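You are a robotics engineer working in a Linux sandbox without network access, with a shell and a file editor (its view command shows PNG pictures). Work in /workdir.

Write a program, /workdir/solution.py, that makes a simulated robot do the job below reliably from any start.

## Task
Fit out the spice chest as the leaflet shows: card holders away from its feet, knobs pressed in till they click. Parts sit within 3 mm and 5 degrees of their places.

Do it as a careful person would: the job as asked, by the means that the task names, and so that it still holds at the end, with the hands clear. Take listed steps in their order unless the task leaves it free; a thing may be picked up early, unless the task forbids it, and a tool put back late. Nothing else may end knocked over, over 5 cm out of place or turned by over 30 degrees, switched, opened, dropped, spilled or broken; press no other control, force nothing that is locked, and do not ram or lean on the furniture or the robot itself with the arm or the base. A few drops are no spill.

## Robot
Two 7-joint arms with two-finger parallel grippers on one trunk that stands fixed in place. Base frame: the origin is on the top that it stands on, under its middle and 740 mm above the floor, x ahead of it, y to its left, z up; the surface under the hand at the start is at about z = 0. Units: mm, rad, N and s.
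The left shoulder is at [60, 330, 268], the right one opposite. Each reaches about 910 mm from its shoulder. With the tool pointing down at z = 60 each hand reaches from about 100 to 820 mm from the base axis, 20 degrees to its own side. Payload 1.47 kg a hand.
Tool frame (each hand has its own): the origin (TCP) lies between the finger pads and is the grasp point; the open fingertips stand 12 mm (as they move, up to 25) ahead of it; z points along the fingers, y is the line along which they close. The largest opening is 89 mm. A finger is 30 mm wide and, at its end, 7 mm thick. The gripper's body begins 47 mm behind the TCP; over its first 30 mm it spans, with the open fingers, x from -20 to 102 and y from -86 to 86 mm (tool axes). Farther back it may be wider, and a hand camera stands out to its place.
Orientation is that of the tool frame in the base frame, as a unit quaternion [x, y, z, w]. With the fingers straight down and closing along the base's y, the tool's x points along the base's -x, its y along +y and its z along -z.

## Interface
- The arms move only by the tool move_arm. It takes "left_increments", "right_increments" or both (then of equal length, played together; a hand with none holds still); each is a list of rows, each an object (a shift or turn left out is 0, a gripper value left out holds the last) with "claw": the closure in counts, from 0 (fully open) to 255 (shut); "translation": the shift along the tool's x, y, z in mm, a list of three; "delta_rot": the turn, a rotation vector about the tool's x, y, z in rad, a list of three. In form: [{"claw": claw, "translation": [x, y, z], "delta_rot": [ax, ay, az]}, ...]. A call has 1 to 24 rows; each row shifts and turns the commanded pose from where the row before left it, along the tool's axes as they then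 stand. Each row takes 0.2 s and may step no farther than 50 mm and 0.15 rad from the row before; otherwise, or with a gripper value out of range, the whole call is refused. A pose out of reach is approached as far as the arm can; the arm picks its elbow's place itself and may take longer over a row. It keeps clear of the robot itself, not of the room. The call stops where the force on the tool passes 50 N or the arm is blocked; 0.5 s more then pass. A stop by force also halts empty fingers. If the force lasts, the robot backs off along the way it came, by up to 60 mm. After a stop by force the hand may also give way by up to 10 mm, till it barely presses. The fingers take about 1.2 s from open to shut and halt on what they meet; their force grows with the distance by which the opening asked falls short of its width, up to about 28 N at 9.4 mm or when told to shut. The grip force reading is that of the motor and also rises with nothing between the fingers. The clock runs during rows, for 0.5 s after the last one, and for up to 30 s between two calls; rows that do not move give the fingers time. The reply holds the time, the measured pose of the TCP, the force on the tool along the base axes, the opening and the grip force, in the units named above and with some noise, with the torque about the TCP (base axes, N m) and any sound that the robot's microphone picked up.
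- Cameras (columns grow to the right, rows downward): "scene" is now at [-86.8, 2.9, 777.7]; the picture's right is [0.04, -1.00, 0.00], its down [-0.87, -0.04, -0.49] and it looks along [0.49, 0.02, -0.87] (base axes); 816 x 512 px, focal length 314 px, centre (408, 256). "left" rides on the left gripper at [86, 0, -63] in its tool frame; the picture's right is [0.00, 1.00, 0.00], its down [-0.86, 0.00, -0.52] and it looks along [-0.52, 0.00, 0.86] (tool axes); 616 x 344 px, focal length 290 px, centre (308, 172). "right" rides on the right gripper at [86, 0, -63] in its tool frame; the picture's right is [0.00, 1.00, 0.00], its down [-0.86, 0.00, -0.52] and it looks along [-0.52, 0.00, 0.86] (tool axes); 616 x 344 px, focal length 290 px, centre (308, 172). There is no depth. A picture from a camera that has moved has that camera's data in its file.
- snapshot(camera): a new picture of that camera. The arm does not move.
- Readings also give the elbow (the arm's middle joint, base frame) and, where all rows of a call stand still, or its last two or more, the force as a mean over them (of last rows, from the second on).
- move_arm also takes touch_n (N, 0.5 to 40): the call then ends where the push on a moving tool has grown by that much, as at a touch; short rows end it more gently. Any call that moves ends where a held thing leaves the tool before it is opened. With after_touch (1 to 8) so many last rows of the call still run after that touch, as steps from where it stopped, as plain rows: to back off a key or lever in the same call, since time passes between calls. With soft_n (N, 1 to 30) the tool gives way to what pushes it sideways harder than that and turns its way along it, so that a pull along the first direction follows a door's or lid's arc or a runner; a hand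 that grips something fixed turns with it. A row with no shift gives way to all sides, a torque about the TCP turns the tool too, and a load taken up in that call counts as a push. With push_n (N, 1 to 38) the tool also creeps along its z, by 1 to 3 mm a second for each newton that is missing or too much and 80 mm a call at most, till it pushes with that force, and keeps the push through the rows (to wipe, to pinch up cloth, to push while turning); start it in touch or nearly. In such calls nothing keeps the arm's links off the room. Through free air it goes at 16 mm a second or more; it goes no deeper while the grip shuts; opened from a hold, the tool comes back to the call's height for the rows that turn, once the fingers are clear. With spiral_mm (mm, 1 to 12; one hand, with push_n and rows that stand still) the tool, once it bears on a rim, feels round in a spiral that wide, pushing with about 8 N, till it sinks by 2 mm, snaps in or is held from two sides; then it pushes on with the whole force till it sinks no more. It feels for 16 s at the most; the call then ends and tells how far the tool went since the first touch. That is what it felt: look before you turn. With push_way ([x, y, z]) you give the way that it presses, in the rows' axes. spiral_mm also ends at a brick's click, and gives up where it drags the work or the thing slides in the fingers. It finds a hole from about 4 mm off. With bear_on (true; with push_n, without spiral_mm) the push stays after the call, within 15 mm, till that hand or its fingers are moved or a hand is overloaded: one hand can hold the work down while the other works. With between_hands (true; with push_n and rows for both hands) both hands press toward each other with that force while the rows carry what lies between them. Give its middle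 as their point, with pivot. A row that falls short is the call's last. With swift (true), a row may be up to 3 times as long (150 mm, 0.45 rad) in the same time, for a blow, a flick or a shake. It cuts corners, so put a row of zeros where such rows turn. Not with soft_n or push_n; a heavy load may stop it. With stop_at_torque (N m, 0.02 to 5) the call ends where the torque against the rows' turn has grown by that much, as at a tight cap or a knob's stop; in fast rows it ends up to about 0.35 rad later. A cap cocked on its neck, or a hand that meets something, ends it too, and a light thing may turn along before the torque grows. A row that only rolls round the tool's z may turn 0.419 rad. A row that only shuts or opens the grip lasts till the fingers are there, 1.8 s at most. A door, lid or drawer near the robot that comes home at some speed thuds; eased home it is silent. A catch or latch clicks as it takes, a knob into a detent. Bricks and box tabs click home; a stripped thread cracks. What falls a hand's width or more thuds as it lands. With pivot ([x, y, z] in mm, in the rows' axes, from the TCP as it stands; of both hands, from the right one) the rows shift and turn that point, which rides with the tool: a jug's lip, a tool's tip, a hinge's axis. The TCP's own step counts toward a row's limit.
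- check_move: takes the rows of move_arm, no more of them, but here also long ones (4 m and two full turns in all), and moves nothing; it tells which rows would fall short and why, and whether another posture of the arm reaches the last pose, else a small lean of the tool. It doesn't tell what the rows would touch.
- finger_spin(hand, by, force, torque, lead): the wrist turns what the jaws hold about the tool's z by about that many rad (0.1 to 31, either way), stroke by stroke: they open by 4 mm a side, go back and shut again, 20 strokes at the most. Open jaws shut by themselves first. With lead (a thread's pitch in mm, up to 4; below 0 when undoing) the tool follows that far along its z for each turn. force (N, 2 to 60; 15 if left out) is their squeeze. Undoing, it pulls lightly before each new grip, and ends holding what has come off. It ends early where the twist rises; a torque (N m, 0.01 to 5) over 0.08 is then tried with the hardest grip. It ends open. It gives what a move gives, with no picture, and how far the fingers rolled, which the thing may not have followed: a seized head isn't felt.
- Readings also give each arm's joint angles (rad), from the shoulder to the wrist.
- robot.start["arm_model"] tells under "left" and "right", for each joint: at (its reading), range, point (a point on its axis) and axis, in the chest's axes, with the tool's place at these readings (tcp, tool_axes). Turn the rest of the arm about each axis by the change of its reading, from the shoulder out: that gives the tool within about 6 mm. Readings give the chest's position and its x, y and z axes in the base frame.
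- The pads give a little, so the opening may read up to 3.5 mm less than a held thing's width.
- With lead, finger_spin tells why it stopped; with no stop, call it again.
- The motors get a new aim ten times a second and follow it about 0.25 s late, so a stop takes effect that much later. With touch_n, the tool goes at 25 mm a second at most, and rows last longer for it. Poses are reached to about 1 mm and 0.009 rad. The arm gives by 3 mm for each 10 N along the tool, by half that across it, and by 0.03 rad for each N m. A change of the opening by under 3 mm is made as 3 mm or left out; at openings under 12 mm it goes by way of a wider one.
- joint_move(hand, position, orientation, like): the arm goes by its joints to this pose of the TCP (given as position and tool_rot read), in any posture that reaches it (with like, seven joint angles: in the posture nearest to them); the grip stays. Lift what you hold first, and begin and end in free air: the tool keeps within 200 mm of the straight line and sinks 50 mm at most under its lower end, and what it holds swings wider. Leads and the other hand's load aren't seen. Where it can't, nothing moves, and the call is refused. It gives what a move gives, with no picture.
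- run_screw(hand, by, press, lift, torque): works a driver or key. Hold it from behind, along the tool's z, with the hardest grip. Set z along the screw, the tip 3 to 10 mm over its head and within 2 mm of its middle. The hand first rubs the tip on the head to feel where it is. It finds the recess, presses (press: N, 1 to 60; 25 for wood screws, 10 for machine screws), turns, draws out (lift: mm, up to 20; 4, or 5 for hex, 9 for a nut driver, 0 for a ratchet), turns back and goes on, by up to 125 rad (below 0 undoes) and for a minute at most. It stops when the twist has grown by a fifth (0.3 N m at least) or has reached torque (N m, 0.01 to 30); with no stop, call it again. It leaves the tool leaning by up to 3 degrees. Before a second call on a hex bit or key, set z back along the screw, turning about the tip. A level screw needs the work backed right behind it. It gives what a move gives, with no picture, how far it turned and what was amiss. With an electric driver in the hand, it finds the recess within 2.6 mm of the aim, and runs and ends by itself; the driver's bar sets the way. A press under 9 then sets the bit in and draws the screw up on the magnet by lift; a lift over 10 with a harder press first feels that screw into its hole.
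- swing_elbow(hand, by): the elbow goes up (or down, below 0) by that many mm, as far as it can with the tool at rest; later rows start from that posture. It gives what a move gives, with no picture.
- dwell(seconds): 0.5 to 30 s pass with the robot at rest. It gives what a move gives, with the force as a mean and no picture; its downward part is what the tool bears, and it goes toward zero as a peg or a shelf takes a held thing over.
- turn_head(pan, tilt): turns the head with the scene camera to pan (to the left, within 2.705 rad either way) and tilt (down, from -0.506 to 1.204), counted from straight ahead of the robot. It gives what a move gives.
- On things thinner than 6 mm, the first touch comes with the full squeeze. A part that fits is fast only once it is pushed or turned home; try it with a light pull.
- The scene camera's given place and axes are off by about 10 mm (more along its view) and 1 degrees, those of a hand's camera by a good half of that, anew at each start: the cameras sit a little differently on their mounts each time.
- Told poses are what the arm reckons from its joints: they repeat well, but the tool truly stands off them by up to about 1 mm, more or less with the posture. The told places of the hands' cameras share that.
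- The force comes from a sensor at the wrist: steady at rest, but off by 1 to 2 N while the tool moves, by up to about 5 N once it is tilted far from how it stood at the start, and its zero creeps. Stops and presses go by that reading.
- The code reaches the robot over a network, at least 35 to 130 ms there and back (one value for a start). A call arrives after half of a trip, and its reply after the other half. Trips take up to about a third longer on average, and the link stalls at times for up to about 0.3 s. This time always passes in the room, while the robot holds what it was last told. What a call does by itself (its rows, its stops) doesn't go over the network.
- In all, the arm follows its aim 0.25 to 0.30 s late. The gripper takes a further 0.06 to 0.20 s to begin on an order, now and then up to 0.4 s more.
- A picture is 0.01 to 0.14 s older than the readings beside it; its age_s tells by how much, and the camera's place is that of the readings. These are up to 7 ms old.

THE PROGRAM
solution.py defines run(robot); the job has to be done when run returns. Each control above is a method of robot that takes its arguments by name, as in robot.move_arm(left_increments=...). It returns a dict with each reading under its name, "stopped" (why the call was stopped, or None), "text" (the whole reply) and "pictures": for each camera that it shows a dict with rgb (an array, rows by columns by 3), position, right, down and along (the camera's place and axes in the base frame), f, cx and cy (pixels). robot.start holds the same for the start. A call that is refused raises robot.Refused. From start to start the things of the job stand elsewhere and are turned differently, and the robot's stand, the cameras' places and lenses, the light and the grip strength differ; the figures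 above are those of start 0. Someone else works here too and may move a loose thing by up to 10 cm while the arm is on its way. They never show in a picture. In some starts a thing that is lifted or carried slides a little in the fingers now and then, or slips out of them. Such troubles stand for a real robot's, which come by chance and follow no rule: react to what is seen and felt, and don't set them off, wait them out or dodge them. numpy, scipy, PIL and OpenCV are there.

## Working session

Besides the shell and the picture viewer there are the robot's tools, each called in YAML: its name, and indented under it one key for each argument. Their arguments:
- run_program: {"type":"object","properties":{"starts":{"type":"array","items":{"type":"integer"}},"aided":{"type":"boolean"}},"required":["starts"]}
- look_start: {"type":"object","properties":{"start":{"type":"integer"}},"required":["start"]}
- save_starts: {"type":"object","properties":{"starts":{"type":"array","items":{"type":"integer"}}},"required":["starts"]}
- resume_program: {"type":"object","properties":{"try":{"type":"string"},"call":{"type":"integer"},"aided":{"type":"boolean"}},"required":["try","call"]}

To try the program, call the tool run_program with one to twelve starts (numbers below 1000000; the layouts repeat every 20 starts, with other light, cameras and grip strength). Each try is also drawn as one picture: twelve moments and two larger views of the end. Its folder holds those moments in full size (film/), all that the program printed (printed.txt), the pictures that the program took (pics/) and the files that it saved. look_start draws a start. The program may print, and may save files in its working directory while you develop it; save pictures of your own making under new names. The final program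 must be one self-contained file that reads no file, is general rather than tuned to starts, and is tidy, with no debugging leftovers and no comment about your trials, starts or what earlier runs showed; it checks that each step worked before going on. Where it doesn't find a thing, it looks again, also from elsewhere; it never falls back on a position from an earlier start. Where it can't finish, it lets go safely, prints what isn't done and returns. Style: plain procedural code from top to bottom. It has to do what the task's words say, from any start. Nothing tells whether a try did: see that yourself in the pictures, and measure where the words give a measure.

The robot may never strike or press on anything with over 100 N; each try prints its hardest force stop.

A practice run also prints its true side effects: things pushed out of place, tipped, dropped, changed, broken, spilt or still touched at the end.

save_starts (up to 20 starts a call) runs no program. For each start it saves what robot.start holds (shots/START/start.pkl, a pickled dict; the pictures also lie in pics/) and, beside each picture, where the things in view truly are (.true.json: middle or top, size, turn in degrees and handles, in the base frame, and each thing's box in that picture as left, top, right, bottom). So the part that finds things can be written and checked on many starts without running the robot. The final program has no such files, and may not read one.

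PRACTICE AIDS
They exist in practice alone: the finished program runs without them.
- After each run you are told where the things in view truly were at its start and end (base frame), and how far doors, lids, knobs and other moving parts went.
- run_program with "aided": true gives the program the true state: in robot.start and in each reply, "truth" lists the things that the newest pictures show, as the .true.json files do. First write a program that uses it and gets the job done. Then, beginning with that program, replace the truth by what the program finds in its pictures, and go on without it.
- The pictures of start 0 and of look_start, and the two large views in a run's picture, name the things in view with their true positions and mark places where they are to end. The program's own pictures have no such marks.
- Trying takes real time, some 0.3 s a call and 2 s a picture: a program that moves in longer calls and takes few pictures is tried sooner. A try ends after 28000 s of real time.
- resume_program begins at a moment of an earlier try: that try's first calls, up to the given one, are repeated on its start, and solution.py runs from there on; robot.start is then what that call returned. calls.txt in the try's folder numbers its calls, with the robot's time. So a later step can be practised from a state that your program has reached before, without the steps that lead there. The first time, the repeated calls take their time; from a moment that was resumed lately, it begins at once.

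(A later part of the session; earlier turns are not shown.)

```bash
cd /workdir; cat src/1_base.py src/2_world.py
```

```text
"""Fits out the spice chest: long divider, short dividers, deep drawers, shallow drawers, knobs.

Poses are 4 x 4 matrices in mm. Every part is measured by fitting its model to pictures: where it
lies, again in the fingers, and once more in its place.
"""
import contextlib
import functools
import itertools

import cv2
import numpy as np
from scipy.optimize import least_squares
from scipy.spatial.transform import Rotation

HANDS = ("left", "right")
OTHER = {"left": "right", "right": "left"}
PARKED = np.array([0.0, -0.8, 0.0, 1.5, 0.0, 2.1, 0.0])
OPEN = 88.7
UP = np.array([0.0, 0.0, 1.0])


class Trouble(Exception):
    """A step did not work out."""


class Lost(Trouble):
    """The held part has left the fingers."""


# ---------------------------------------------------------------- poses

def shift(x=0.0, y=0.0, z=0.0):
    T = np.eye(4)
    T[:3, 3] = x, y, z
    return T


def twist(step):
    """The pose for three shifts and a rotation vector."""
    T = shift(*step[:3])
    T[:3, :3] = Rotation.from_rotvec(step[3:]).as_matrix()
    return T


def turn(axis, degrees):
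    T = np.eye(4)
    i, j = {"x": (1, 2), "y": (2, 0), "z": (0, 1)}[axis]
    T[i, i] = T[j, j] = np.cos(np.radians(degrees))
    T[j, i] = np.sin(np.radians(degrees))
    T[i, j] = -T[j, i]
    return T


def inv(T):
    return np.linalg.inv(T)


def apply(T, points):
    return np.asarray(points, float) @ np.swapaxes(T[..., :3, :3], -1, -2) + (
        T[:3, 3] if T.ndim == 2 else T[..., None, :3, 3])


def unit(v):
    v = np.asarray(v, float)
    return v / np.maximum(np.linalg.norm(v, axis=-1, keepdims=True), 1e-9)


def rotation_vector(T):
    return Rotation.from_matrix(T[..., :3, :3]).as_rotvec()


def heading(T):
    return np.degrees(np.arctan2(T[1, 0], T[0, 0]))


def apart(A, B):
    """The distance in mm and the angle in degrees between two poses."""
    return np.linalg.norm(A[:3, 3] - B[:3, 3]), np.degrees(np.linalg.norm(rotation_vector(inv(A) @ B)))


def frame_along(origin, z):
    """A pose at origin whose z axis is z."""
    T = shift(*origin)
    z = unit(z)
    x = unit(np.cross(np.eye(3)[np.argmin(np.abs(z))], z))
    T[:3, :3] = np.column_stack([x, np.cross(z, x), z])
    return T


def raised(T, height):
    return shift(z=height) @ T


DOWN = turn("x", 180)


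# ---------------------------------------------------------------- the arms

def arm_chain(model, trunk):
    """The fixed transforms between an arm's joints, from the robot's own description."""
    frames = [trunk @ frame_along(p, a) for p, a in zip(model["point"], model["axis"])]
    tool = shift(*model["tcp"])
    tool[:3, :3] = Rotation.from_matrix(np.transpose(model["tool_axes"])).as_matrix()
    frames.append(trunk @ tool)
    links = [frames[0]] + [inv(a) @ b for a, b in zip(frames, frames[1:])]
    return {"links": links, "at": np.array(model["at"]), "range": np.array(model["range"]),
            "side": np.sign(frames[0][2, 2]), "shoulder": frames[1][:3, 3]}


def forward(arm, q):
    """Tool poses, joint points and joint axes for rows of joint angles."""
    q = np.atleast_2d(q) - arm["at"]
    T = np.tile(arm["links"][0], (len(q), 1, 1))
    points, axes = np.empty((2, len(q), 7, 3))
    for i in range(7):
        points[:, i], axes[:, i] = T[:, :3, 3], T[:, :3, 2]
        c, s = np.cos(q[:, i, None]), np.sin(q[:, i, None])
        T[:, :, 0], T[:, :, 1] = c * T[:, :, 0] + s * T[:, :, 1], c * T[:, :, 1] - s * T[:, :, 0]
        T = T @ arm["links"][i + 1]
    return T, points, axes


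def inverse(arm, goals, seeds, swivel=1.0, steps=30):
    """Joint angles near the seeds that reach the goals, and which of them do so clear of the limits."""
    q = np.array(seeds, float)
    low, high = arm["range"][:, 0] + 0.1, arm["range"][:, 1] - 0.1
    low[3] = 0.62
    ease = np.array([1, 1, swivel, 1, 1, 1, 1.0])
    todo = np.arange(len(q))
    for _ in range(steps):
        T, points, axes = forward(arm, q[todo])
        error = np.hstack([(goals[todo, :3, 3] - T[:, :3, 3]) / 300,
                           rotation_vector(goals[todo, :3, :3] @ T[:, :3, :3].transpose(0, 2, 1))])
        off = np.abs(error).max(1) > 5e-4
        todo = todo[off]
        if not len(todo):
            break
        J = np.concatenate([np.cross(axes[off], T[off, None, :3, 3] - points[off]) / 300, axes[off]], 2) * ease[:, None]
        step = ease * (J @ np.linalg.solve(J.transpose(0, 2, 1) @ J + 1e-3 * np.eye(6), error[off, :, None]))[..., 0]
        q[todo] += step * np.minimum(1, 0.5 / np.abs(step[:, :6]).max(1, keepdims=True).clip(1e-9))
        q[:, :6] = np.clip(q[:, :6], low[:6], high[:6])
    good = np.ones(len(q), bool)
    good[todo] = False
    if swivel < 1:
        q[:, 6] = (q[:, 6] + np.pi) % (2 * np.pi) - np.pi
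    return q, good & (q[:, 6] > low[6]) & (q[:, 6] < high[6])


def postures(arm, goals, swivel):
    """Elbow-up postures for the goals, with the upper arm rolled by about swivel."""
    wrist = goals[:, :3, 3] - 240 * goals[:, :3, 2] - arm["shoulder"]
    seeds = np.tile([0.0, 0.2, swivel, 1.8, 0.0, 1.3, 0.0], (len(goals), 1))
    seeds[:, 0] = arm["side"] * np.arctan2(wrist[:, 1], wrist[:, 0]) - 0.8 * swivel
    T = forward(arm, seeds)[0]
    local = T[:, :3, :3].transpose(0, 2, 1) @ goals[:, :3, :3]
    seeds[:, 6] = arm["side"] * np.arctan2(local[:, 1, 0] - local[:, 0, 1], local[:, 0, 0] + local[:, 1, 1])
    return inverse(arm, goals, seeds, swivel=0.05)


# Balls that cover an arm: joint point, (axis, distance along it) twice, radius.
ARM_BALLS = [(1, 1, 0, 2, 0, 50), (1, 1, 40, 2, 0, 50), (1, 1, 78, 2, 0, 52), (1, 1, 78, 2, 50, 52),
             (1, 1, 78, 2, 100, 52), (1, 1, 40, 2, 105, 50), (1, 1, 0, 2, 120, 48), (1, 1, 0, 2, 170, 47),
             (1, 1, 0, 2, 215, 47), (1, 1, 20, 2, 260, 50), (3, 3, 25, 2, 0, 47), (3, 3, -25, 2, 0, 45),
             (3, 3, -72, 2, 0, 45), (4, 3, -72, 4, -300, 45), (4, 3, -30, 4, -270, 47), (4, 3, 0, 4, -255, 45),
             (4, 3, 0, 4, -210, 44), (4, 3, 0, 4, -165, 44), (4, 5, -35, 4, -115, 40), (4, 5, -62, 4, -60, 38),
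             (5, 5, -55, 6, 0, 42), (5, 5, -5, 6, 0, 46), (6, 5, 0, 6, -105, 48), (6, 5, 0, 6, -55, 46),
             (6, 5, 0, 6, -5, 44)]


def arm_balls(arm, q):
    """Tool poses and the balls (x, y, z, radius) round the arm's links."""
    T, points, axes = forward(arm, q)
    axes = axes * arm["side"]
    balls = np.empty((len(T), len(ARM_BALLS), 4))
    for k, (joint, a, along_a, b, along_b, radius) in enumerate(ARM_BALLS):
        balls[:, k, :3] = points[:, joint] + along_a * axes[:, a] + along_b * axes[:, b]
        balls[:, k, 3] = radius
    return T, balls


def tip_reach(width):
    """How far the fingertips stand ahead of the TCP: they swing on 55 mm links."""
    return np.sqrt(55.0 ** 2 - (width / 2 - 8.9) ** 2) - 30.0


def hand_balls(width):
    """The balls round the gripper at an opening, in tool axes."""
    tip, half = tip_reach(width), width / 2
    balls = []
    for s in (-1, 1):
        balls += [(x, s * (half + 3.5), tip - z, 3.5) for x in (-12.5, -6, 0, 6, 12.5) for z in (3.5, 10)]
        balls += [(x, s * (half + 6.5), tip - z, 7) for x in (-10, 0, 10) for z in (19, 29, 39)]
        balls += [(x, s * (half + 10), tip - 50, 11) for x in (-8, 8)]
        balls += [(0, s * (half + 24), tip - 62, 13), (0, s * (half + 35), tip - 76, 14)]
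        balls += [(x, s * y, -57, 13) for x in (-16, 16) for y in (14, 40)]
        balls += [(0, s * 22, z, 37) for z in (-85, -120)]
    balls += [(-46, 0, -95, 22), (-46, 0, -115, 22), (0, 0, -150, 42), (94, 0, -79, 22), (72, 0, -96, 12),
              (52, 0, -110, 12)]
    return np.array(balls, float)


def carried(T, balls):
    """Balls given in tool axes, at tool poses T."""
    radii = np.broadcast_to(balls[:, 3:], (len(T), len(balls), 1))
    return np.concatenate([apply(T, balls[:, :3]), radii], 2)


# ---------------------------------------------------------------- the things

RIM = 80.0
HEIGHT = 74.0
COLUMNS = (-60.0, 0.0, 60.0)
ROWS = {"deep drawer": -23.0, "shallow drawer": 37.0}
DEPTHS = {"deep drawer": 61.0, "shallow drawer": 45.0}
HOLE = -4.0   # where a drawer's knob goes, from the middle of its front toward the card holder
DIVIDERS = ("long divider", "short divider")
DRAWERS = tuple(ROWS)
# The knob's outline from its tip to its crown: height above the shoulder it seats on, and radius.
KNOB = np.array([(-8, 0), (-8, 2.3), (-6.2, 3.8), (0, 3.8), (0, 7), (1.7, 7), (3.8, 5), (6.8, 5), (9.8, 9.5),
                 (18.3, 9.5), (21, 5.5), (22, 0)], float)
KNOB_HEAD = 14.0
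RACK_SLOTS = (-65.0, 0.0, 65.0)
BLOCK_HOLES = [(x, y, 18.0) for x in (-42, 0, 42) for y in (-21, 21)]


def drawer_boxes(depth):
    y = depth / 2
    return [(-26.5, 26.5, -y, y, -10, 0, "red"), (-26.25, 26.25, 0.25 - y, y - 2.5, -HEIGHT, -10, "wood")]


def chest_boxes():
    boxes = [(-98, 98, -65, 71, 0, 6), (-98, 98, -65, -57.5, 0, RIM), (-98, 98, 63.5, 71, 0, RIM),
             (-98, -90.5, -65, 71, 0, RIM), (90.5, 98, -65, 71, 0, RIM)]
    for x0, x1 in ((-91, -33.5), (-26.5, 26.5), (33.5, 91)):
        boxes += [(x0, x1, -58, -54, 0, RIM), (x0, x1, 60, 64, 0, RIM)]
    for y0, y1 in ((-58, 7.5), (14.5, 64)):
        boxes += [(-91, -87, y0, y1, 0, RIM), (87, 91, y0, y1, 0, RIM)]
    boxes.append((-104, 104, 70.9, 79, 0, 83))
    return [box + ("dark",) for box in boxes]


# Each thing as boxes (x from, to, y from, to, z from, to, colour). The origin of a divider or a drawer is the
# middle of its top. The chest's y runs away from its feet, a drawer's y toward its card holder.
SHAPES = {
    "chest": chest_boxes(),
    "long divider": [(-90, 90, -2.8, 2.8, -HEIGHT, -37, "wood")] + [
        (x0, x1, -2.8, 2.8, -38, 0, "wood") for x0, x1 in ((-90, -33.4), (-26.6, 26.6), (33.4, 90))],
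    "short divider": [(-60, 60, -2.8, 2.8, -37, 0, "wood")] + [
        (x0, x1, -2.8, 2.8, -HEIGHT, -36, "wood") for x0, x1 in ((-60, 4.6), (11.4, 60))],
    "deep drawer": drawer_boxes(DEPTHS["deep drawer"]),
    "shallow drawer": drawer_boxes(DEPTHS["shallow drawer"]),
    "knob": [(-7.5, 7.5, -7.5, 7.5, 0, 21, "dark"), (-3, 3, -3, 3, -7, 0, "dark")],
    "rack": [(-99, 99, -85, 85, 0, 6, "wood")],
    "full rack": [(-99, 99, -85, 85, 0, 6, "wood")] + [(-60, 60, y - 3, y + 3, 5, RIM, "wood") for y in RACK_SLOTS],
    "block": [(-65, 65, -42, 42, 0, 18, "wood")],
    "leaflet": [(-210, 210, 0, 297, -3, 0, "white")],
    "back board": [(-730, 730, 0, 18, 0, 385, "wood")],
    "clutter": [(-55, 55, -55, 55, 0, 100, "other")],
}
BORES = {"block": [(*hole, 4.5) for hole in BLOCK_HOLES], **{kind: [(0, HOLE, 0, 4.1)] for kind in DRAWERS}}
# What else belongs to a thing: the chest's feet and cleats, the rack's posts, the leaflet's prop.
BULK = {
    "chest": [(-83, -58, -79, -65, 0, 78), (58, 83, -79, -65, 0, 78),
              (-116, -98, -42, 42, 0, 22), (98, 116, -42, 42, 0, 22), (-42, 42, -83, -65, 0, 22), (-42, 42, 79, 97, 0, 22)],
    "rack": [(x - 12, x + 12, y + s - 5, y + s + 5, 0, 26) for x in (-43, 43) for y in RACK_SLOTS for s in (-9, 9)],
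    "leaflet": [(-210, 210, 0, 297, -170, -3)],
    "back board": [(-2000, 2000, 1, 18, 0, 400)],
}

S = {}        # the robot, its latest readings, its arms and what is known about its cameras
THINGS = []   # each with its kind and pose; a held one also with its hand and its pose in that hand


def new_thing(kind, pose):
    THINGS.append({"kind": kind, "pose": pose, "hand": None, "sure": False, "done": False})
    return THINGS[-1]


def forget(*things):
    THINGS[:] = [thing for thing in THINGS if not any(thing is one for one in things)]


def of_kind(*kinds):
    return [thing for thing in THINGS if thing["kind"] in kinds]


def solid(pose, box, radius=0.0):
    """A box with rounded edges: the way into its axes, half its size, and the radius."""
    low, high = np.array(box[0:6:2], float), np.array(box[1:6:2], float)
    return inv(pose @ shift(*(low + high) / 2)), (high - low) / 2, radius


def solids_of(kind, pose):
    return [solid(pose, box) for box in SHAPES[kind] + BULK.get(kind, [])]


def robot_balls(hand, q):
    """A few balls round an arm and its hand."""
    T, balls = arm_balls(S["arms"][hand], q)
    gripper = np.array([(0, -45, -15, 35), (0, 45, -15, 35), (0, 0, -85, 70), (0, 0, -150, 45), (90, 0, -80, 30.0)])
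    return np.vstack([balls[0], carried(T, gripper)[0]])


def obstacles(hand, without=None, other=PARKED):
    """All that this hand's arm must not touch, with the other arm in the given posture."""
    solids = [solid(np.eye(4), (-150, 25, -15, 15, 0, 800), 20)]
    solids += [solid(shift(*arm["shoulder"][:2]), (0, 0, 0, 0, 0, 110), 68) for arm in S["arms"].values()]
    for thing in THINGS:
        if thing is not without and thing["hand"] != hand:
            solids += solids_of(thing["kind"], thing["pose"])
    return solids + [solid(shift(*ball[:3]), (0,) * 6, ball[3] + 15) for ball in robot_balls(OTHER[hand], other)]


def clearance(balls, solids, enough=60.0):
    """For each row of balls, the smallest gap to the table and the solids, up to enough."""
    gap = np.minimum((balls[..., 2] - balls[..., 3]).min(1), enough)
    middle = balls[..., :3].mean(1)
    extent = (np.linalg.norm(balls[..., :3] - middle[:, None], axis=2) + balls[..., 3]).max(1)
    for into, half, radius in solids:
        rough = np.linalg.norm(np.maximum(np.abs(apply(into, middle)) - half, 0), axis=1) - radius - extent
        near = np.flatnonzero(rough < gap)
        if len(near):
            outside = np.maximum(np.abs(apply(into, balls[near, :, :3])) - half, 0)
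            gap[near] = np.minimum(gap[near], (np.linalg.norm(outside, axis=2) - radius - balls[near, :, 3]).min(1))
    return gap


def part_balls(kind, pose):
    """Small balls spread through a part."""
    balls = []
    for box in SHAPES[kind]:
        steps = [np.linspace(a + 2.9, b - 2.9, int((b - a) / 22) + 2) for a, b in zip(box[0:6:2], box[1:6:2])]
        balls += itertools.product(*steps, [2.9])
    return carried(pose[None], np.array(balls))[0]
```

```bash
cd /workdir; cat src/3_motion.py src/4_vision.py
```

```text
# ---------------------------------------------------------------- moving

def order(control, **arguments):
    """Calls a control and keeps its readings."""
    reply = getattr(S["robot"], control)(**arguments)
    S["reply"] = reply
    for thing in THINGS:
        if thing["hand"]:
            thing["pose"] = tool(thing["hand"]) @ thing["held"]
    if reply["stopped"]: log("   stop:", reply["stopped"][:110]) #D
    return reply


def tool(hand):
    T = shift(*S["reply"][hand + "_position"])
    T[:3, :3] = Rotation.from_quat(S["reply"][hand + "_tool_rot"]).as_matrix()
    return T


def joints(hand):
    return np.array(S["reply"][hand + "_joint angles"])


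def opening(hand):
    return S["reply"][hand + "_grip_width"]


def force(hand):
    return np.array(S["reply"].get(hand + "_mean force", S["reply"][hand + "_contact_force"]))


def load_of(hand):
    return next((thing for thing in THINGS if thing["hand"] == hand), None)


def check_load(hand):
    thing = load_of(hand)
    if thing and ("left the tool" in (S["reply"]["stopped"] or "") or opening(hand) < 2):
        thing["hand"] = None
        raise Lost(f"the {thing['kind']} slipped out of the fingers")


def between(A, B, pace=45.0):
    """Poses on the straight way from A to B, each no more than one row from the last."""
    spin = rotation_vector(inv(A) @ B)
    count = int(max(apart(A, B)[0] / pace, np.linalg.norm(spin) / 0.14)) + 1
    way = []
    for share in np.arange(1, count + 1) / count:
        way.append(A @ twist(np.r_[0, 0, 0, spin * share]))
        way[-1][:3, 3] = A[:3, 3] + (B - A)[:3, 3] * share
    return way


def glide(hand, *poses, pace=30.0, rest=0, **options):
    """Moves the tool straight through the poses. Gives the reason why it stopped short, if it did."""
    way = [S["aim"][hand]]
    for pose in poses:
        way += between(way[-1], pose, pace)
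    steps = [inv(a) @ b for a, b in zip(way, way[1:])] + [np.eye(4)] * rest
    rows = [{"translation": step[:3, 3].tolist(), "delta_rot": rotation_vector(step).tolist()} for step in steps]
    for first in range(0, len(rows), 24):
        stopped = order("move_arm", **{hand + "_increments": rows[first:first + 24]}, **options)["stopped"]
        S["aim"][hand] = tool(hand) if stopped or "soft_n" in options else way[-1]
        check_load(hand)
        if stopped:
            return stopped
    return None


def set_fingers(hand, width):
    claw = int(np.clip(round((OPEN - width) / 0.349), 0, 255))
    order("move_arm", **{hand + "_increments": [{"claw": claw}]})


def arm_gap(hand, q, solids):
    return clearance(arm_balls(S["arms"][hand], q)[1], solids)


def reach(hand, goals, solids):
    """The best posture for each tool pose and its cost, which is infinite where there is none."""
    arm = S["arms"][hand]
    best, costs = np.zeros((len(goals), 7)), np.full(len(goals), np.inf)
    for swivel in (0.0, 0.5, -0.5, 1.0, -1.0):
        todo = np.flatnonzero(costs > abs(swivel) + 0.3)
        if not len(todo):
            break
        q, good = postures(arm, goals[todo], swivel)
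        todo, q = todo[good], q[good]
        if len(todo):
            gap = arm_gap(hand, q, solids)
            spare = np.minimum(q - arm["range"][:, 0], arm["range"][:, 1] - q).min(1)
            cost = (abs(swivel) + np.where(gap > 12, 2 * (1 - gap / 60) ** 2, np.inf) + 6 * np.maximum(0.4 - spare, 0)
                    + 4 * np.maximum(0.95 - q[:, 3], 0) + 3 * np.maximum(0.4 - np.abs(q[:, 5]), 0))
            better = cost < costs[todo]
            best[todo[better]], costs[todo[better]] = q[better], cost[better]
    return best, costs


def route(hand, goal):
    """Postures that lead to the goal posture with the arm, the hand and its load clear of everything."""
    arm, solids, start = S["arms"][hand], obstacles(hand, other=joints(OTHER[hand])), joints(hand)
    balls, load = hand_balls(opening(hand)), load_of(hand)
    if load:
        balls = np.vstack([balls, part_balls(load["kind"], load["held"])])

    def gaps(q):
        T, links = arm_balls(arm, q)
        return np.minimum(clearance(links, solids, 40), clearance(carried(T, balls), solids, 40))

    def free(a, b):
        q = np.linspace(a, b, int(np.abs((b - a) * [1, 1, 1, 1, 0.5, 0.5, 0.3]).max() / 0.03) + 3)
        need = np.minimum(*[least + 60 * np.abs(q - end)[:, :4].max(1) for end, least in zip((start, goal), ends)])
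        return all((gaps(q[part]) >= np.minimum(need[part], 30)).all() for part in (slice(3, None, 7), slice(None))
                   if len(q[part]))

    ends = np.minimum(gaps(np.array([start, goal])) - 3, 20)
    if free(start, goal):
        return [start, goal]
    chance = np.random.default_rng(0)
    for spread in (0.25, 0.5, 0.9):
        vias = start + (goal - start) * chance.random((300, 1)) + chance.normal(0, spread, (300, 7)) * [1, 1, 1, 1, .5, .5, .3]
        vias = vias[((vias > arm["range"][:, 0] + 0.15) & (vias < arm["range"][:, 1] - 0.15)).all(1)]
        T = forward(arm, vias)[0]
        vias = vias[(vias[:, 3] > 0.8) & (vias[:, 3] < 2.7) & (T[:, 2, 2] < -0.3) & (gaps(vias) >= 40)]
        vias = vias[np.argsort(np.linalg.norm(vias - start, axis=1) + np.linalg.norm(vias - goal, axis=1))][:30]
        outward = [via for via in vias if free(start, via)]
        for via in outward:
            if free(via, goal):
                return [start, via, goal]
        for second in [via for via in vias if free(via, goal)][:6]:
            for first in outward[:6]:
                if free(first, second):
                    return [start, first, second, goal]
    raise Trouble("no free way for the arm")


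def legs(arm, a, b):
    """Splits a swing until the tool keeps close to the straight line in each piece."""
    path = forward(arm, np.linspace(a, b, 9))[0][:, :3, 3]
    bow = path - np.linspace(path[0], path[-1], 9)
    if np.abs(b - a)[:6].max() < 1.2 and abs(b - a)[6] < 2.8 and np.abs(bow).max() < 80 and bow[:, 2].min() > -25:
        return [b]
    return legs(arm, a, (a + b) / 2) + legs(arm, (a + b) / 2, b)


def travel(hand, goal, pose=None):
    """Swings the arm to a posture; pose is the exact tool pose that it stands for."""
    arm = S["arms"][hand]
    for _ in range(4):
        way = route(hand, goal)
        stops = [q for a, b in zip(way, way[1:]) for q in legs(arm, a, b)]
        for q in stops:
            T = pose if pose is not None and q is stops[-1] else forward(arm, q)[0][0]
            try:
                stopped = order("joint_move", hand=hand, position=T[:3, 3].tolist(), like=q.tolist(),
                                orientation=Rotation.from_matrix(T[:3, :3]).as_quat().tolist())["stopped"]
            except S["robot"].Refused as refusal:
                log("   refused", str(refusal)[:200], q) #D
                raise Trouble(f"the {hand} arm cannot swing there") from refusal
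            S["aim"][hand] = tool(hand) if stopped else T
            check_load(hand)
            if np.abs(joints(hand) - q).max() > 0.05: log("   posture off", joints(hand) - q, q) #D
            if stopped:
                raise Trouble(f"the {hand} arm met something")
            if np.abs(joints(hand) - q).max() > 0.2:
                break
        else:
            return
    raise Trouble(f"the {hand} arm does not take the posture")


def go(hand, pose):
    """Brings the tool to a pose by a free way, with the other arm parked."""
    q, cost = reach(hand, pose[None], obstacles(hand))
    if not np.isfinite(cost[0]):
        raise Trouble("out of reach")
    park(OTHER[hand])
    travel(hand, q[0], pose)


def park(hand):
    if np.abs(joints(hand) - PARKED).max() > 0.15:
        travel(hand, PARKED)


# ---------------------------------------------------------------- fitting models to pictures

COLOURS = (None, "grey", "white", "wood", "dark", "red", "other")
PLANAR = np.array([15, 15, 1e-3, 1e-5, 1e-5, 0.2])   # how far a standing thing's pose may give in a fit


def ramp(value, zero, one):
    return np.clip((value - zero) / (one - zero), 0, 1)


def picture_from(camera, shot):
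    """A picture with its camera's pose, its edges and how well each pixel matches each colour."""
    told = shift(*shot["position"])
    told[:3, :3] = Rotation.from_matrix(np.transpose([shot["right"], shot["down"], shot["along"]])).as_matrix()
    rgb = cv2.GaussianBlur(np.asarray(shot["rgb"], np.float32), (0, 0), 0.7)
    value = rgb.mean(2)
    warm, yellow = np.log((rgb[..., 0] + 4) / (rgb[..., 1] + 4)), np.log((rgb[..., 1] + 4) / (rgb[..., 2] + 4))
    grey = (np.abs(warm - 0.04) < 0.14) & (np.abs(yellow - 0.04) < 0.14) & (value > 60) & (value < 200)
    cast = [np.median(np.r_[part[grey][::5], np.full(500, usual)]) for part, usual in ((warm, 0.09), (yellow, 0.1), (value, 130))]
    warm, yellow, light = warm - cast[0], yellow - cast[1], value / cast[2]
    hue, strength = np.degrees(np.arctan2(yellow, warm)), np.hypot(warm, yellow)
    colours = [np.zeros_like(value),
               ramp(strength, 0.2, 0.1),
               ramp(strength, 0.25, 0.15) * ramp(light, 1.1, 1.3),
               np.maximum(ramp(strength, 0.08, 0.16) * ramp(hue, 42, 52) * ramp(hue, 120, 100),
                          ramp(light, 1.25, 1.4) * ramp(yellow - warm, 0.03, 0.08)),
               ramp(strength, 0.1, 0.22) * ramp(hue, 18, 28) * ramp(hue, 62, 50) * ramp(light, 1.05, 0.8),
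               ramp(strength, 0.22, 0.36) * ramp(hue, 36, 29) * ramp(hue, -10, 0) * ramp(light, 0.2, 0.3),
               np.maximum(ramp(strength, 0.15, 0.25), ramp(light, 1.3, 1.45))]
    across, down = (cv2.Sobel(rgb, cv2.CV_32F, *way, scale=0.125) for way in ((1, 0), (0, 1)))
    slopes = np.dstack([(across * across).sum(2), 2 * (across * down).sum(2), (down * down).sum(2)])
    slopes /= (slopes[..., 0] + slopes[..., 2] + (0.05 * (value + 40)) ** 2)[..., None]
    picture = {"camera": camera, "told": told, "pose": told @ twist(S["mount"][camera]), "f": shot["f"], "rgb": rgb,
               "centre": np.array([shot["cx"], shot["cy"]]) - 0.5, "colours": np.dstack(colours), "slopes": slopes}
    if camera in HANDS:
        picture["robot"] = hand_solids(camera)[:4] + hand_solids(OTHER[camera])
    else:
        picture["robot"] = [solid(np.eye(4), (-90, 30, -25, 25, 0, 280))] + [
            solid(shift(*ball[:3]), (0,) * 6, 0.9 * ball[3]) for hand in HANDS for ball in robot_balls(hand, joints(hand))]
    return picture


def look(camera):
    return picture_from(camera, S["robot"].snapshot(camera=camera)["pictures"][camera])


def hand_solids(hand):
    """What a hand hides in a picture: its fingers, then its body and its camera."""
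    tip, half = tip_reach(opening(hand)), opening(hand) / 2
    boxes = [(-16, 16, *sorted((side * (half + 1), side * (half + thick))), -47, tip - back)
             for side in (-1, 1) for thick, back in ((7, 0), (14, 11))]
    boxes += [(-14, 14, -half - 48, half + 48, -70, tip - 48), (-45, 45, -55, 55, -260, -47), (45, 113, -17, 17, -115, -65)]
    return [solid(tool(hand), box, 1.5) for box in boxes]


def pixels(picture, points):
    """Where points in the camera's axes show in its picture."""
    return points[..., :2] / np.maximum(points[..., 2:], 1) * picture["f"] + picture["centre"]


def within(picture, at, border=3):
    return ((at >= border) & (at <= np.array(picture["rgb"].shape[1::-1]) - 1 - border)).all(-1)


def sample(image, at, way=cv2.INTER_LINEAR):
    at = at.astype(np.float32)
    return cv2.remap(image, at[..., 0], at[..., 1], way, borderMode=cv2.BORDER_REPLICATE)


def unhidden(eye, points, solids, grow=0.0):
    """Which points the eye sees past the solids."""
    clear = np.ones(len(points), bool)
    if not len(points):
        return clear
    middle = points.mean(0)
    spread = np.linalg.norm(points - middle, axis=1).max()
    sight = np.linspace(eye, middle, 12)
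    for into, half, radius in solids:
        half = half + radius + grow - 0.05
        if np.linalg.norm(np.maximum(np.abs(apply(into, sight)) - half, 0), axis=1).min() < spread + 50:
            start = apply(into, eye)
            way = apply(into, points) - start + 1e-9
            one, other = (-half - start) / way, (half - start) / way
            enter, leave = np.minimum(one, other).max(1), np.maximum(one, other).min(1)
            clear &= (enter >= leave) | (enter > 1) | (leave < 0)
    return clear


def hiders(picture, without=None):
    return picture["robot"] + [one for thing in THINGS if thing is not without and thing["kind"] != "clutter"
                               for one in solids_of(thing["kind"], thing["pose"])]


@functools.cache
def box_model(kind):
    """Points on a shape's edges with their directions, and points on its skin with their colours."""
    boxes = SHAPES[kind]
    low, high = (np.array([box[first:6:2] for box in boxes], float) for first in (0, 1))
    size = np.linalg.norm(high.max(0) - low.min(0))

    def colour_at(points):
        found = np.zeros(len(points), int)
        for box, a, b in zip(boxes, low, high):
            found[((points > a) & (points < b)).all(1)] = COLOURS.index(box[6])
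        return found

    def spaced(a, b, step):
        count = max(round((b - a) / step), 1)
        return a + (np.arange(count) + 0.5) * (b - a) / count

    edges, skin = [], []
    for (box, a, b), axis in itertools.product(zip(boxes, low, high), range(3)):
        along, u, v = np.roll(np.eye(3), -axis, 0) * [[1], [0.1], [0.1]]
        grid = [spaced(a[i], b[i], size / 55) if i == axis else (a[i], b[i]) for i in range(3)]
        points = np.array(list(itertools.product(*grid)))
        q = [colour_at(points + s * u + t * v) for s in (-1, 1) for t in (-1, 1)]
        flat = ((q[0] == q[1]) & (q[2] == q[3])) | ((q[0] == q[2]) & (q[1] == q[3]))
        edges += [np.r_[point, along] for point in points[~flat]]
        grid = [(a[i], b[i]) if i == axis else spaced(a[i], b[i], size / 9) for i in range(3)]
        points = np.array(list(itertools.product(*grid)))
        bare = colour_at(points + 0.1 * along) * colour_at(points - 0.1 * along) == 0
        skin += [np.r_[point, COLOURS.index(box[6])] for point in points[bare]]
    for x, y, z, radius in BORES.get(kind, []):
        edges += [(x + radius * np.cos(t), y + radius * np.sin(t), z, -np.sin(t), np.cos(t), 0) for t in np.arange(16) * np.pi / 8]
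    skin = np.array(skin)
    if kind in DRAWERS:
        card = DEPTHS[kind] / 2 - 8.7
        skin = skin[(skin[:, 2] < 0) | (np.abs(skin[:, 0]) > 15) | (np.abs(skin[:, 1] - card) > 6)]
        skin = np.vstack([skin, [(x, card + y, 1, COLOURS.index("white")) for x in range(-10, 11, 4) for y in (-1.5, 1.5)]])
    return np.unique(np.round(edges, 3), axis=0), skin


@functools.cache
def knob_model():
    """A grid of points on the knob with their normals."""
    length = np.r_[0, np.cumsum(np.linalg.norm(np.diff(KNOB, axis=0), axis=1))]
    line = np.column_stack([np.interp(np.arange(0, length[-1], 0.5), length, column) for column in KNOB.T])
    dz, dr = unit(np.gradient(line, axis=0)).T
    angle = np.arange(48) * np.pi / 24

    def turned(z, r):
        return np.dstack([np.outer(r, np.cos(angle)), np.outer(r, np.sin(angle)), np.outer(z, np.ones(48))])

    return turned(*line.T), turned(-dr, dz)


# Points on the outline of the open fingers, with its direction there, in tool axes.
FINGER_EDGES = np.array([point for s in (-1, 1) for point in (
    [(x, 44.4 * s, 10.2, 1, 0, 0) for x in range(-11, 12)] + [(-14.5, 44.4 * s, z, 0, 0, 1) for z in range(-16, 9)]
    + [(15.8, 51.4 * s, z / 2, 0, 0, 1) for z in range(4, 17)] + [(14.2, y / 4 * s, 10.85, 0, 1, 0) for y in range(188, 200)])])


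def outward(kind, eye):
    """The edges and the skin of a shape that face an eye, all in the shape's axes."""
    if kind == "fingers":
        return FINGER_EDGES, None
    if kind != "knob":
        own = [solid(np.eye(4), box) for box in SHAPES[kind]]
        return [part[unhidden(eye, part[:, :3], own)] for part in box_model(kind)]
    points, normals = knob_model()
    facing = ((eye - points) * normals).sum(2) > 0
    rim = (facing != np.roll(facing, 1, 1)) | (facing != np.vstack([facing[:1], facing[:-1]]))
    rays = unit(points[rim] - eye)
    probes = (points[rim] + 0.5 * normals[rim])[:, None] + np.arange(-25.0, 25)[:, None] * rays[:, None]
    free = (np.hypot(probes[..., 0], probes[..., 1]) >= np.interp(probes[..., 2], *KNOB.T)).all(1)
    skin = 0.8 * points[::3, ::4][facing[::3, ::4]] + [0, 0, 2]
    return (np.hstack([points[rim], unit(np.cross(normals[rim], rays))])[free],
            np.c_[skin, np.full(len(skin), COLOURS.index("dark"))])


def image_normals(picture, seen, edges):
    at = pixels(picture, apply(seen, edges[:, :3]))
    along = unit(pixels(picture, apply(seen, edges[:, :3] + 0.1 * edges[:, 3:])) - at)
    return at, np.c_[-along[:, 1], along[:, 0]]


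def scores(picture, kind, pose, solids, shifts=np.zeros((1, 3))):
    """How well edges and colours match with the shape at each shift from the pose, and how much of it shows."""
    eye, seen = picture["pose"][:3, 3], inv(picture["pose"]) @ pose
    total, shown = 1, 0
    for part in outward(kind, apply(inv(pose), eye)):
        part = part[::len(part) // 130 + 1] if len(shifts) > 1 else part
        at = pixels(picture, apply(seen, part[:, :3]) + (shifts @ picture["pose"][:3, :3])[:, None])
        shows = within(picture, at) & unhidden(eye, apply(pose, part[:, :3]), solids)
        column, row = np.where(shows, np.moveaxis(at, 2, 0) + 0.5, 0).astype(int)
        if part.shape[1] == 6:
            x, y = image_normals(picture, seen, part)[1].T
            match = (picture["slopes"][row, column] * np.c_[x * x, x * y, y * y]).sum(2)
        else:
            match = picture["colours"][row, column, part[:, 3].astype(int)]
        total *= np.sqrt(np.where(shows, match, 0.4).mean(1).clip(0))
        shown += 0.5 * shows.mean(1)
    return total, shown


def search(picture, kind, poses, span, solids, plane=np.eye(3)[:2]):
    """The best match among the poses, each shifted by up to span in a plane: its score and pose."""
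    best = (0.0, poses[0])
    for pose in poses:
        step = max(1.5 * np.linalg.norm(pose[:3, 3] - picture["pose"][:3, 3]) / picture["f"], span / 12)
        steps = np.arange(-round(span / step), round(span / step) + 1) * step
        shifts = np.array(list(itertools.product(steps, steps))) @ plane
        match = scores(picture, kind, pose, solids, shifts)[0]
        if match.max() > best[0]:
            best = (match.max(), shift(*shifts[match.argmax()]) @ pose)
    return best


def edge_near(picture, at, normals, width):
    """The nearest clear edge across each point: its offset in pixels, and whether there is one."""
    steps = np.arange(-width - 1, width + 1.01, 0.5)
    profile = sample(picture["rgb"], at[:, None] + steps[:, None] * normals[:, None], cv2.INTER_CUBIC)
    slope = np.linalg.norm(profile[:, 2:] - profile[:, :-2], axis=2)
    before, peak, after = slope[:, :-2], slope[:, 1:-1], slope[:, 2:]
    merit = np.where((peak >= before) & (peak > after), peak * np.exp(-(steps[2:-2] / width) ** 2), 0)
    pick = np.arange(len(at)), merit.argmax(1)
    offset = steps[2:-2][pick[1]] + 0.25 * (before - after)[pick] / np.minimum((before - 2 * peak + after)[pick], -1e-6)
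    return offset, (merit[pick] > 0) & (peak[pick] > 0.035 * (profile.mean((1, 2)) + 60))


def fit(views, give, widths=(4, 2.5, 1.5, 1.5)):
    """Adjusts parameters, each free by about its give, until the shapes' edges lie on those of the pictures.

    A view is a picture, a kind, the solids that may hide it, and its pose in the camera's axes as a function
    of the parameters. Gives the parameters and the share of the edge points that were found in place.
    """
    x = np.zeros(len(give))
    for width in widths:
        pairs, count = [], 0
        for picture, kind, solids, seen in views:
            T = seen(x)
            edges = outward(kind, inv(T)[:3, 3])[0]
            at, normals = image_normals(picture, T, edges)
            shows = within(picture, at) & unhidden(picture["pose"][:3, 3], apply(picture["pose"] @ T, edges[:, :3]), solids)
            if shows.any():
                edges, at, normals, count = edges[shows], at[shows], normals[shows], count + shows.sum()
                offset, found = edge_near(picture, at, normals, width * (3 if kind == "fingers" else 1))
                pairs.append((picture, seen, edges[found, :3], normals[found], ((at * normals).sum(1) + offset)[found]))
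        if not pairs:
            return x, 0.0

        def misses(y):
            return np.concatenate([(pixels(picture, apply(seen(y), points)) * normals).sum(1) - where
                                   for picture, seen, points, normals, where in pairs])

        miss = misses(x)
        J = np.column_stack([(misses(x + 1e-3 * nudge) - miss) * 1e3 for nudge in np.diag(give)])
        step = np.zeros(len(x))
        for _ in range(6):
            weight = 1 / (1 + ((miss + J @ step) / (0.25 * width)) ** 2)
            step = -np.linalg.solve(J.T @ (weight[:, None] * J) + np.eye(len(x)), J.T @ (weight * miss) + x / give)
        x = x + step * give
    S["last fit"] = pairs, x #D
    return x, (np.abs(miss + J @ step) < 0.8).sum() / count


def nudged(pose, step):
    """The pose moved by a step along, and turned about, the room's axes through its own origin."""
    T = twist(np.r_[0, 0, 0, step[3:]]) @ pose
    T[:3, 3] = pose[:3, 3] + step[:3]
    return T


def refine(picture, kind, pose, solids, give=PLANAR, **options):
    into = inv(picture["pose"])
    x, share = fit([(picture, kind, solids, lambda x: into @ nudged(pose, x))], give, **options)
    return nudged(pose, x), share


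def match_near(picture, kind, poses, span, solids):
    """Searches coarsely, then finely, then fits. Gives the score, how much shows, and the pose."""
    pose = search(picture, kind, poses, span, solids)[1]
    pose = search(picture, kind, turns(pose, range(-6, 7, 2)), 5, solids)[1]
    pose = refine(picture, kind, pose, solids)[0]
    score, shown = scores(picture, kind, pose, solids)
    return score[0], shown[0], pose


def patches(picture, colour, height, size, solids, least=0.45):
    """Places at a height where a patch of about this size and colour shows that nothing known accounts for."""
    step = max(size / 8, 2.5)
    grid = np.dstack(np.meshgrid(np.arange(-100, 1100, step), np.arange(-750, 750, step), [height])).astype(float)
    at = pixels(picture, apply(inv(picture["pose"]), grid))
    match = sample(np.ascontiguousarray(picture["colours"][..., COLOURS.index(colour)]), at) * within(picture, at)
    match[match > 0] *= unhidden(picture["pose"][:3, 3], grid[match > 0], solids, 3.0)
    match = cv2.GaussianBlur(match, (0, 0), 0.3 * size / step, borderType=cv2.BORDER_CONSTANT)
    tops = (match >= cv2.dilate(match, np.ones((7, 7)))) & (match > least)
    return grid[tops][np.argsort(-match[tops])]


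def turns(pose, degrees):
    return [nudged(pose, np.radians([0, 0, 0, 0, 0, angle])) for angle in degrees]
```

```bash
cd /workdir; cat src/5_finding.py
```

```text
# ---------------------------------------------------------------- finding things

FIXTURES = ("chest", "back board", "leaflet", "rack", "block")
HEAD_VIEWS = ((0.0, 1.0), (0.6, 1.0), (-0.6, 1.0), (0.0, 0.7))
LOOSE = np.array([6, 6, 4, 0.02, 0.02, 0.05])   # how far a pose may give where the camera is in doubt
SURE = 0.62                                     # the least score of a true match
MIDDLE = {"knob": (0, 0, KNOB_HEAD), "long divider": (0, 0, -37), "short divider": (0, 0, -37),
          "deep drawer": (0, 0, 0), "shallow drawer": (0, 0, 0)}


def middle_of(thing):
    return apply(thing["pose"], MIDDLE[thing["kind"]])


def lowest(kind, pose):
    """The height of a part's lowest point."""
    if kind == "knob":
        return apply(pose, knob_model()[0].reshape(-1, 3))[:, 2].min()
    return min(apply(pose, list(itertools.product(box[0:2], box[2:4], box[4:6])))[:, 2].min() for box in SHAPES[kind])


def resting(kind, tipped):
    """The pose of a part that lies so tipped on the bench, with its middle over the origin."""
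    pose = tipped @ inv(shift(*MIDDLE[kind]))
    return raised(pose, -lowest(kind, pose))


def view_of(point, distance, hands=HANDS, earlier=(), without=None, across=None, slope=60):
    """Takes a hand picture of a point from about this slope, from another side than the earlier pictures.

    If asked, it looks across a given direction. The other arm parks, unless it holds a part.
    """
    leans = [(0, 0), (20, 0), (-20, 0), (0, 20), (0, -20), (30, 0), (30, 25), (30, -25), (-40, 0), (0, 40), (0, -40), (-80, 0)]
    options = []
    for hand in hands:
        eye, busy = S["eye"][hand] @ twist(S["mount"][hand]), load_of(OTHER[hand])
        poses = np.array([turn("z", yaw) @ turn("y", pitch) @ turn("x", roll) @ DOWN
                          for yaw in range(0, 360, 30) for pitch, roll in leans])
        poses[:, :3, 3] = point - apply(poses @ eye, [[0, 0, distance]])[:, 0]
        cameras, solids = poses @ eye, obstacles(hand, other=joints(OTHER[hand]) if busy else PARKED)
        q, cost = reach(hand, poses, solids)
        cost[clearance(carried(poses, hand_balls(opening(hand))), solids) < 25] = np.inf
        cost += (np.maximum(np.abs(np.degrees(np.arcsin(-cameras[:, 2, 2])) - slope) - 8, 0) / 15
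                 + 0.15 * np.abs(q - joints(hand)).max(1) + 1.5 * (1 + poses[:, 2, 2]))
        for picture in earlier:
            cost += 4 * np.exp(-np.linalg.norm(rotation_vector(inv(picture["pose"]) @ cameras), axis=1) ** 2)
        if across is not None:
            cost += 4 * (unit(cameras[:, :2, 2]) @ across[:2]) ** 2
        around = point + 12 * np.array([[1, 0, 0], [-1, 0, 0], [0, 1, 0], [0, -1, 0]])
        screens = hiders({"robot": hand_solids(OTHER[hand]) if busy else []}, without)
        for k in np.argsort(cost)[:30]:
            hidden = 1 - unhidden(cameras[k, :3, 3], around, screens).mean()
            options.append((cost[k] + 4 * hidden, hand, q[k], poses[k]))
    for cost, hand, q, pose in sorted(options, key=lambda option: option[0])[:4]:
        if np.isfinite(cost):
            with contextlib.suppress(Trouble):
                if not load_of(OTHER[hand]):
                    park(OTHER[hand])
                travel(hand, q, pose)
                return look(hand)
            log("   view failed") #D
    raise Trouble("no view of that place")


def head_view(pan, tilt):
    for hand in HANDS:
        park(hand)
    order("turn_head", pan=pan, tilt=tilt)
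    return look("scene")


def near(places, point, distance):
    return [place for place in places if np.linalg.norm(place[:2] - point[:2]) < distance]


def find_fixture(picture, kind):
    """Looks for the chest, or for one of the things that stand round it. Gives score, share shown and pose."""
    solids = hiders(picture)
    chest = next((thing["pose"] for thing in of_kind("chest")), None)
    if kind == "chest":
        places = near(patches(picture, "dark", 60, 130, solids), np.zeros(2), 750)[:3]
        guesses = [(turns(shift(*place[:2]), range(0, 180, 10)), 36) for place in places]
    elif kind == "back board":
        guesses = [([chest @ turn("z", side) @ shift(y=y) for y in range(350, 700, 100)], 60) for side in (0, 90, 180, 270)]
    elif kind == "leaflet":
        stands = [board["pose"] @ shift(x, -250) @ turn("x", 62) for board in of_kind("back board") for x in range(-240, 241, 120)]
        guesses = [(turns(stand, range(-15, 16, 3)), 66) for stand in stands]
    else:
        kind, height, size = ("full rack", 30, 120) if kind == "rack" else (kind, 18, 70)
        places = near(patches(picture, "wood", height, size, solids), chest[:3, 3], 500)[:8]
        guesses = [(turns(shift(*place[:2]), heading(chest) + np.array([0, 90])), 0.45 * size) for place in places]
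    matches = [match_near(picture, kind, poses, span, solids) for poses, span in guesses]
    return max(matches, key=lambda match: match[0], default=(0.0, 0.0, None))


def note_fixtures(picture):
    for kind in FIXTURES:
        if not of_kind(kind) and (kind == "chest" or of_kind("chest")):
            score, shown, pose = find_fixture(picture, kind)
            log("fixture", kind, score, shown, None if pose is None else (pose[:3, 3], round(heading(pose), 1))) #D
            if score > (0.5 if kind in ("leaflet", "back board") else SURE + 0.05):
                new_thing(kind, pose)
                for y in RACK_SLOTS * (kind == "rack"):
                    new_thing("short divider", pose @ shift(0, y, RIM))


def along_sight(picture, place, height):
    """The point at a height that shows where the place does."""
    eye = picture["pose"][:3, 3]
    return eye + (place - eye) * (eye[2] - height) / (eye[2] - place[2])


def recognise(picture, kinds, place, span, solids):
    """The best match for a part of these kinds on the line of sight to a place: score, share shown, pose, kind."""
    best = (0.0, 0.0, None, None)
    for kind in kinds:
        rest = resting(kind, turn("y", 76) if kind == "knob" else np.eye(4))
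        spot = shift(*along_sight(picture, place, apply(rest, MIDDLE[kind])[2])[:2])
        rounds = [[spot @ turn("z", yaw) @ rest for yaw in range(first, first + 180, 12)] for first in (0, 180)]
        for block in of_kind("block") * (kind == "knob"):
            rounds += [[block["pose"] @ shift(*hole)] for hole in BLOCK_HOLES
                       if near([apply(block["pose"], hole)], along_sight(picture, place, 32), span + 6)]
        for poses in rounds:
            match = match_near(picture, kind, poses, span if len(poses) > 1 else 4, solids) + (kind,)
            best = max(best, match, key=lambda match: match[0])
    return best


def note_parts(picture, kinds):
    """Adds the parts of these kinds that the picture shows and that are not known yet."""
    colour, height, size = ("dark", 10, 18) if "knob" in kinds else ("red", 70, 45)
    for place in near(patches(picture, colour, height, size, hiders(picture), 0.35), of_kind("chest")[0]["pose"][:3, 3], 650)[:14]:
        solids = hiders(picture)
        if unhidden(picture["pose"][:3, 3], place[None], solids)[0]:
            score, shown, pose, kind = recognise(picture, kinds, place, 0.3 * size, solids)
            log("   part?", kind, score, shown, place, None if pose is None else (pose[:3, 3], round(heading(pose)))) #D
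            if score > SURE - 0.05:
                new_thing(kind, pose)


def note_clutter(picture):
    """Takes whatever else is big and stands near the work for an obstacle."""
    forget(*of_kind("clutter"))
    for place in near(patches(picture, "other", 0, 80, hiders(picture), 0.6), of_kind("chest")[0]["pose"][:3, 3], 800):
        new_thing("clutter", shift(*along_sight(picture, place, 45)[:2]))


def locate_chest(picture, pose, span, heights=(0, 3, -3, 6, -6)):
    """Where the chest seems to be in one picture: the share of its edges that were found, and its pose."""
    solids = hiders(picture, of_kind("chest")[0])
    best = (0.0, pose)
    for height in heights:
        if best[0] < 0.8:
            guess = match_near(picture, "chest", [raised(pose, height)], span, solids)[2]
            best = max(best, refine(picture, "chest", guess, solids, LOOSE)[::-1], key=lambda match: match[0])
    return best


def correct_camera(camera, pictures, poses, free):
    """Finds how a camera really sits on its mount, from the chest, which seemed to be at the poses, and the fingers.

    The unknowns are the mount, the chest's pose and, for each picture, the arm's small error.
    """
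    chest, count = of_kind("chest")[0], len(pictures)
    give = np.r_[np.array([5, 5, 6, 0.012, 0.012, 0.012]) * (1 if camera in HANDS else 1.8), free,
                 np.tile([0.2, 0.2, 0.2, 0.0006, 0.0006, 0.0006], count)]
    corners = list(itertools.product((-98, 98), (-65, 71), (0, RIM)))

    def seen(k, x):
        return inv(pictures[k]["told"] @ twist(x[:6] + x[12 + 6 * k:18 + 6 * k])) @ nudged(chest["pose"], x[6:12])

    def misses(x):
        return np.concatenate([x] + [(pixels(picture, apply(seen(k, x * give), corners))
                                      - pixels(picture, apply(inv(picture["pose"]) @ poses[k], corners))).ravel() * 2
                                     for k, picture in enumerate(pictures)])

    rough = least_squares(misses, np.zeros(len(give)), loss="soft_l1", max_nfev=30).x * give
    views = [(picture, "chest", hiders(picture, chest), lambda x, k=k: seen(k, rough + x)) for k, picture in enumerate(pictures)]
    if camera in HANDS:
        views += [(picture, "fingers", [], lambda x: inv(S["eye"][camera] @ twist((rough + x)[:6]))) for picture in pictures]
    x, share = fit(views, give, (4, 3, 2.5, 2, 1.5))
    log("camera", camera, (rough + x)[:6] * [1, 1, 1, 100, 100, 100], "chest", (rough + x)[6:12] * [1, 1, 1, 57, 57, 57], "share", share) #D
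    S["mount"][camera], chest["pose"] = (rough + x)[:6], nudged(chest["pose"], (rough + x)[6:12])


def calibrate(hand, first):
    """Looks at the chest from several sides. The first hand to do so also tells at which end its feet are."""
    chest, pictures, matches = of_kind("chest")[0], [], []
    flips = [np.eye(4), shift(y=6) @ turn("z", 180)][:1 + first]
    for distance in (280, 240, 240, 240, 280, 320, 260):
        if len(matches) < 4:
            pictures.append(view_of(apply(chest["pose"], [0, 0, 60]), distance, [hand], pictures, chest))
            found = [locate_chest(pictures[-1], chest["pose"] @ flip, 30) for flip in flips]
            log("   chest view", hand, np.array([f[0] for f in found])) #D
            if max(share for share, _ in found) > 0.65:
                matches.append((pictures[-1], found))
    if len(matches) < 2:
        raise Trouble(f"the {hand} hand's camera does not show the chest")
    way = int(np.argmax(np.sum([[share for share, _ in found] for _, found in matches], 0)))
    chest["pose"] = chest["pose"] @ flips[way]
    correct_camera(hand, [picture for picture, _ in matches], [found[way][1] for _, found in matches],
                   PLANAR if first else PLANAR / 25)


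def read_rack():
    """Tells which divider stands in each slot of the rack, and which way round."""
    rack, pictures = of_kind("rack")[0], []
    ways = (("long divider", 0), ("short divider", 0), ("short divider", 180))
    dividers = of_kind(*DIVIDERS)
    votes, fits = np.zeros((len(dividers), 3)), [(0.0, thing["pose"]) for thing in dividers]
    while len(pictures) < 2 or (len(pictures) < 4 and np.diff(np.sort(votes))[:, 1].min() < 0.08):
        pictures.append(view_of(apply(rack["pose"], [0, 0, 40]), 250, HANDS, pictures, rack, rack["pose"][:3, 0]))
        for k, thing in enumerate(dividers):
            solids = hiders(pictures[-1], thing)
            found = [match_near(pictures[-1], kind, turns(thing["pose"], [angle]), 16, solids) + (angle,) for kind, angle in ways]
            score, _, pose, angle = max(found, key=lambda match: match[0])
            thing["pose"] = pose @ turn("z", -angle)
            fits[k] = max(fits[k], (score, thing["pose"]), key=lambda match: match[0])
            votes[k] += [scores(pictures[-1], kind, thing["pose"] @ turn("z", angle), solids)[0][0] for kind, angle in ways]
    log("rack", votes.ravel() / len(pictures)) #D
    for thing, vote, (score, pose) in zip(dividers, votes, fits):
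        kind, angle = ways[vote.argmax()]
        thing.update(kind=kind, pose=pose @ turn("z", angle), sure=True)
        if score < SURE:
            forget(thing)


def survey():
    """Finds the chest and all round it, and learns how the cameras sit."""
    pictures = []
    for pan, tilt in HEAD_VIEWS:
        if len(of_kind(*FIXTURES)) < len(FIXTURES):
            pictures.append(head_view(pan, tilt))
            note_fixtures(pictures[-1])
    if not of_kind("chest"):
        raise Trouble("no chest in sight")
    chest = of_kind("chest")[0]
    for k, hand in enumerate(sorted(HANDS, key=lambda hand: apart(chest["pose"], shift(*S["arms"][hand]["shoulder"]))[0])):
        calibrate(hand, k == 0)
    picture = head_view(*HEAD_VIEWS[0])
    correct_camera("scene", [picture], [locate_chest(picture, chest["pose"], 36)[1]], PLANAR / 100)
    THINGS[:] = [chest]
    for picture in [picture] + pictures:
        picture["pose"] = picture["told"] @ twist(S["mount"]["scene"])
        note_fixtures(picture)
    note_parts(pictures[0], DRAWERS)
    note_clutter(pictures[0])
    S["bench"] = pictures[0]
```

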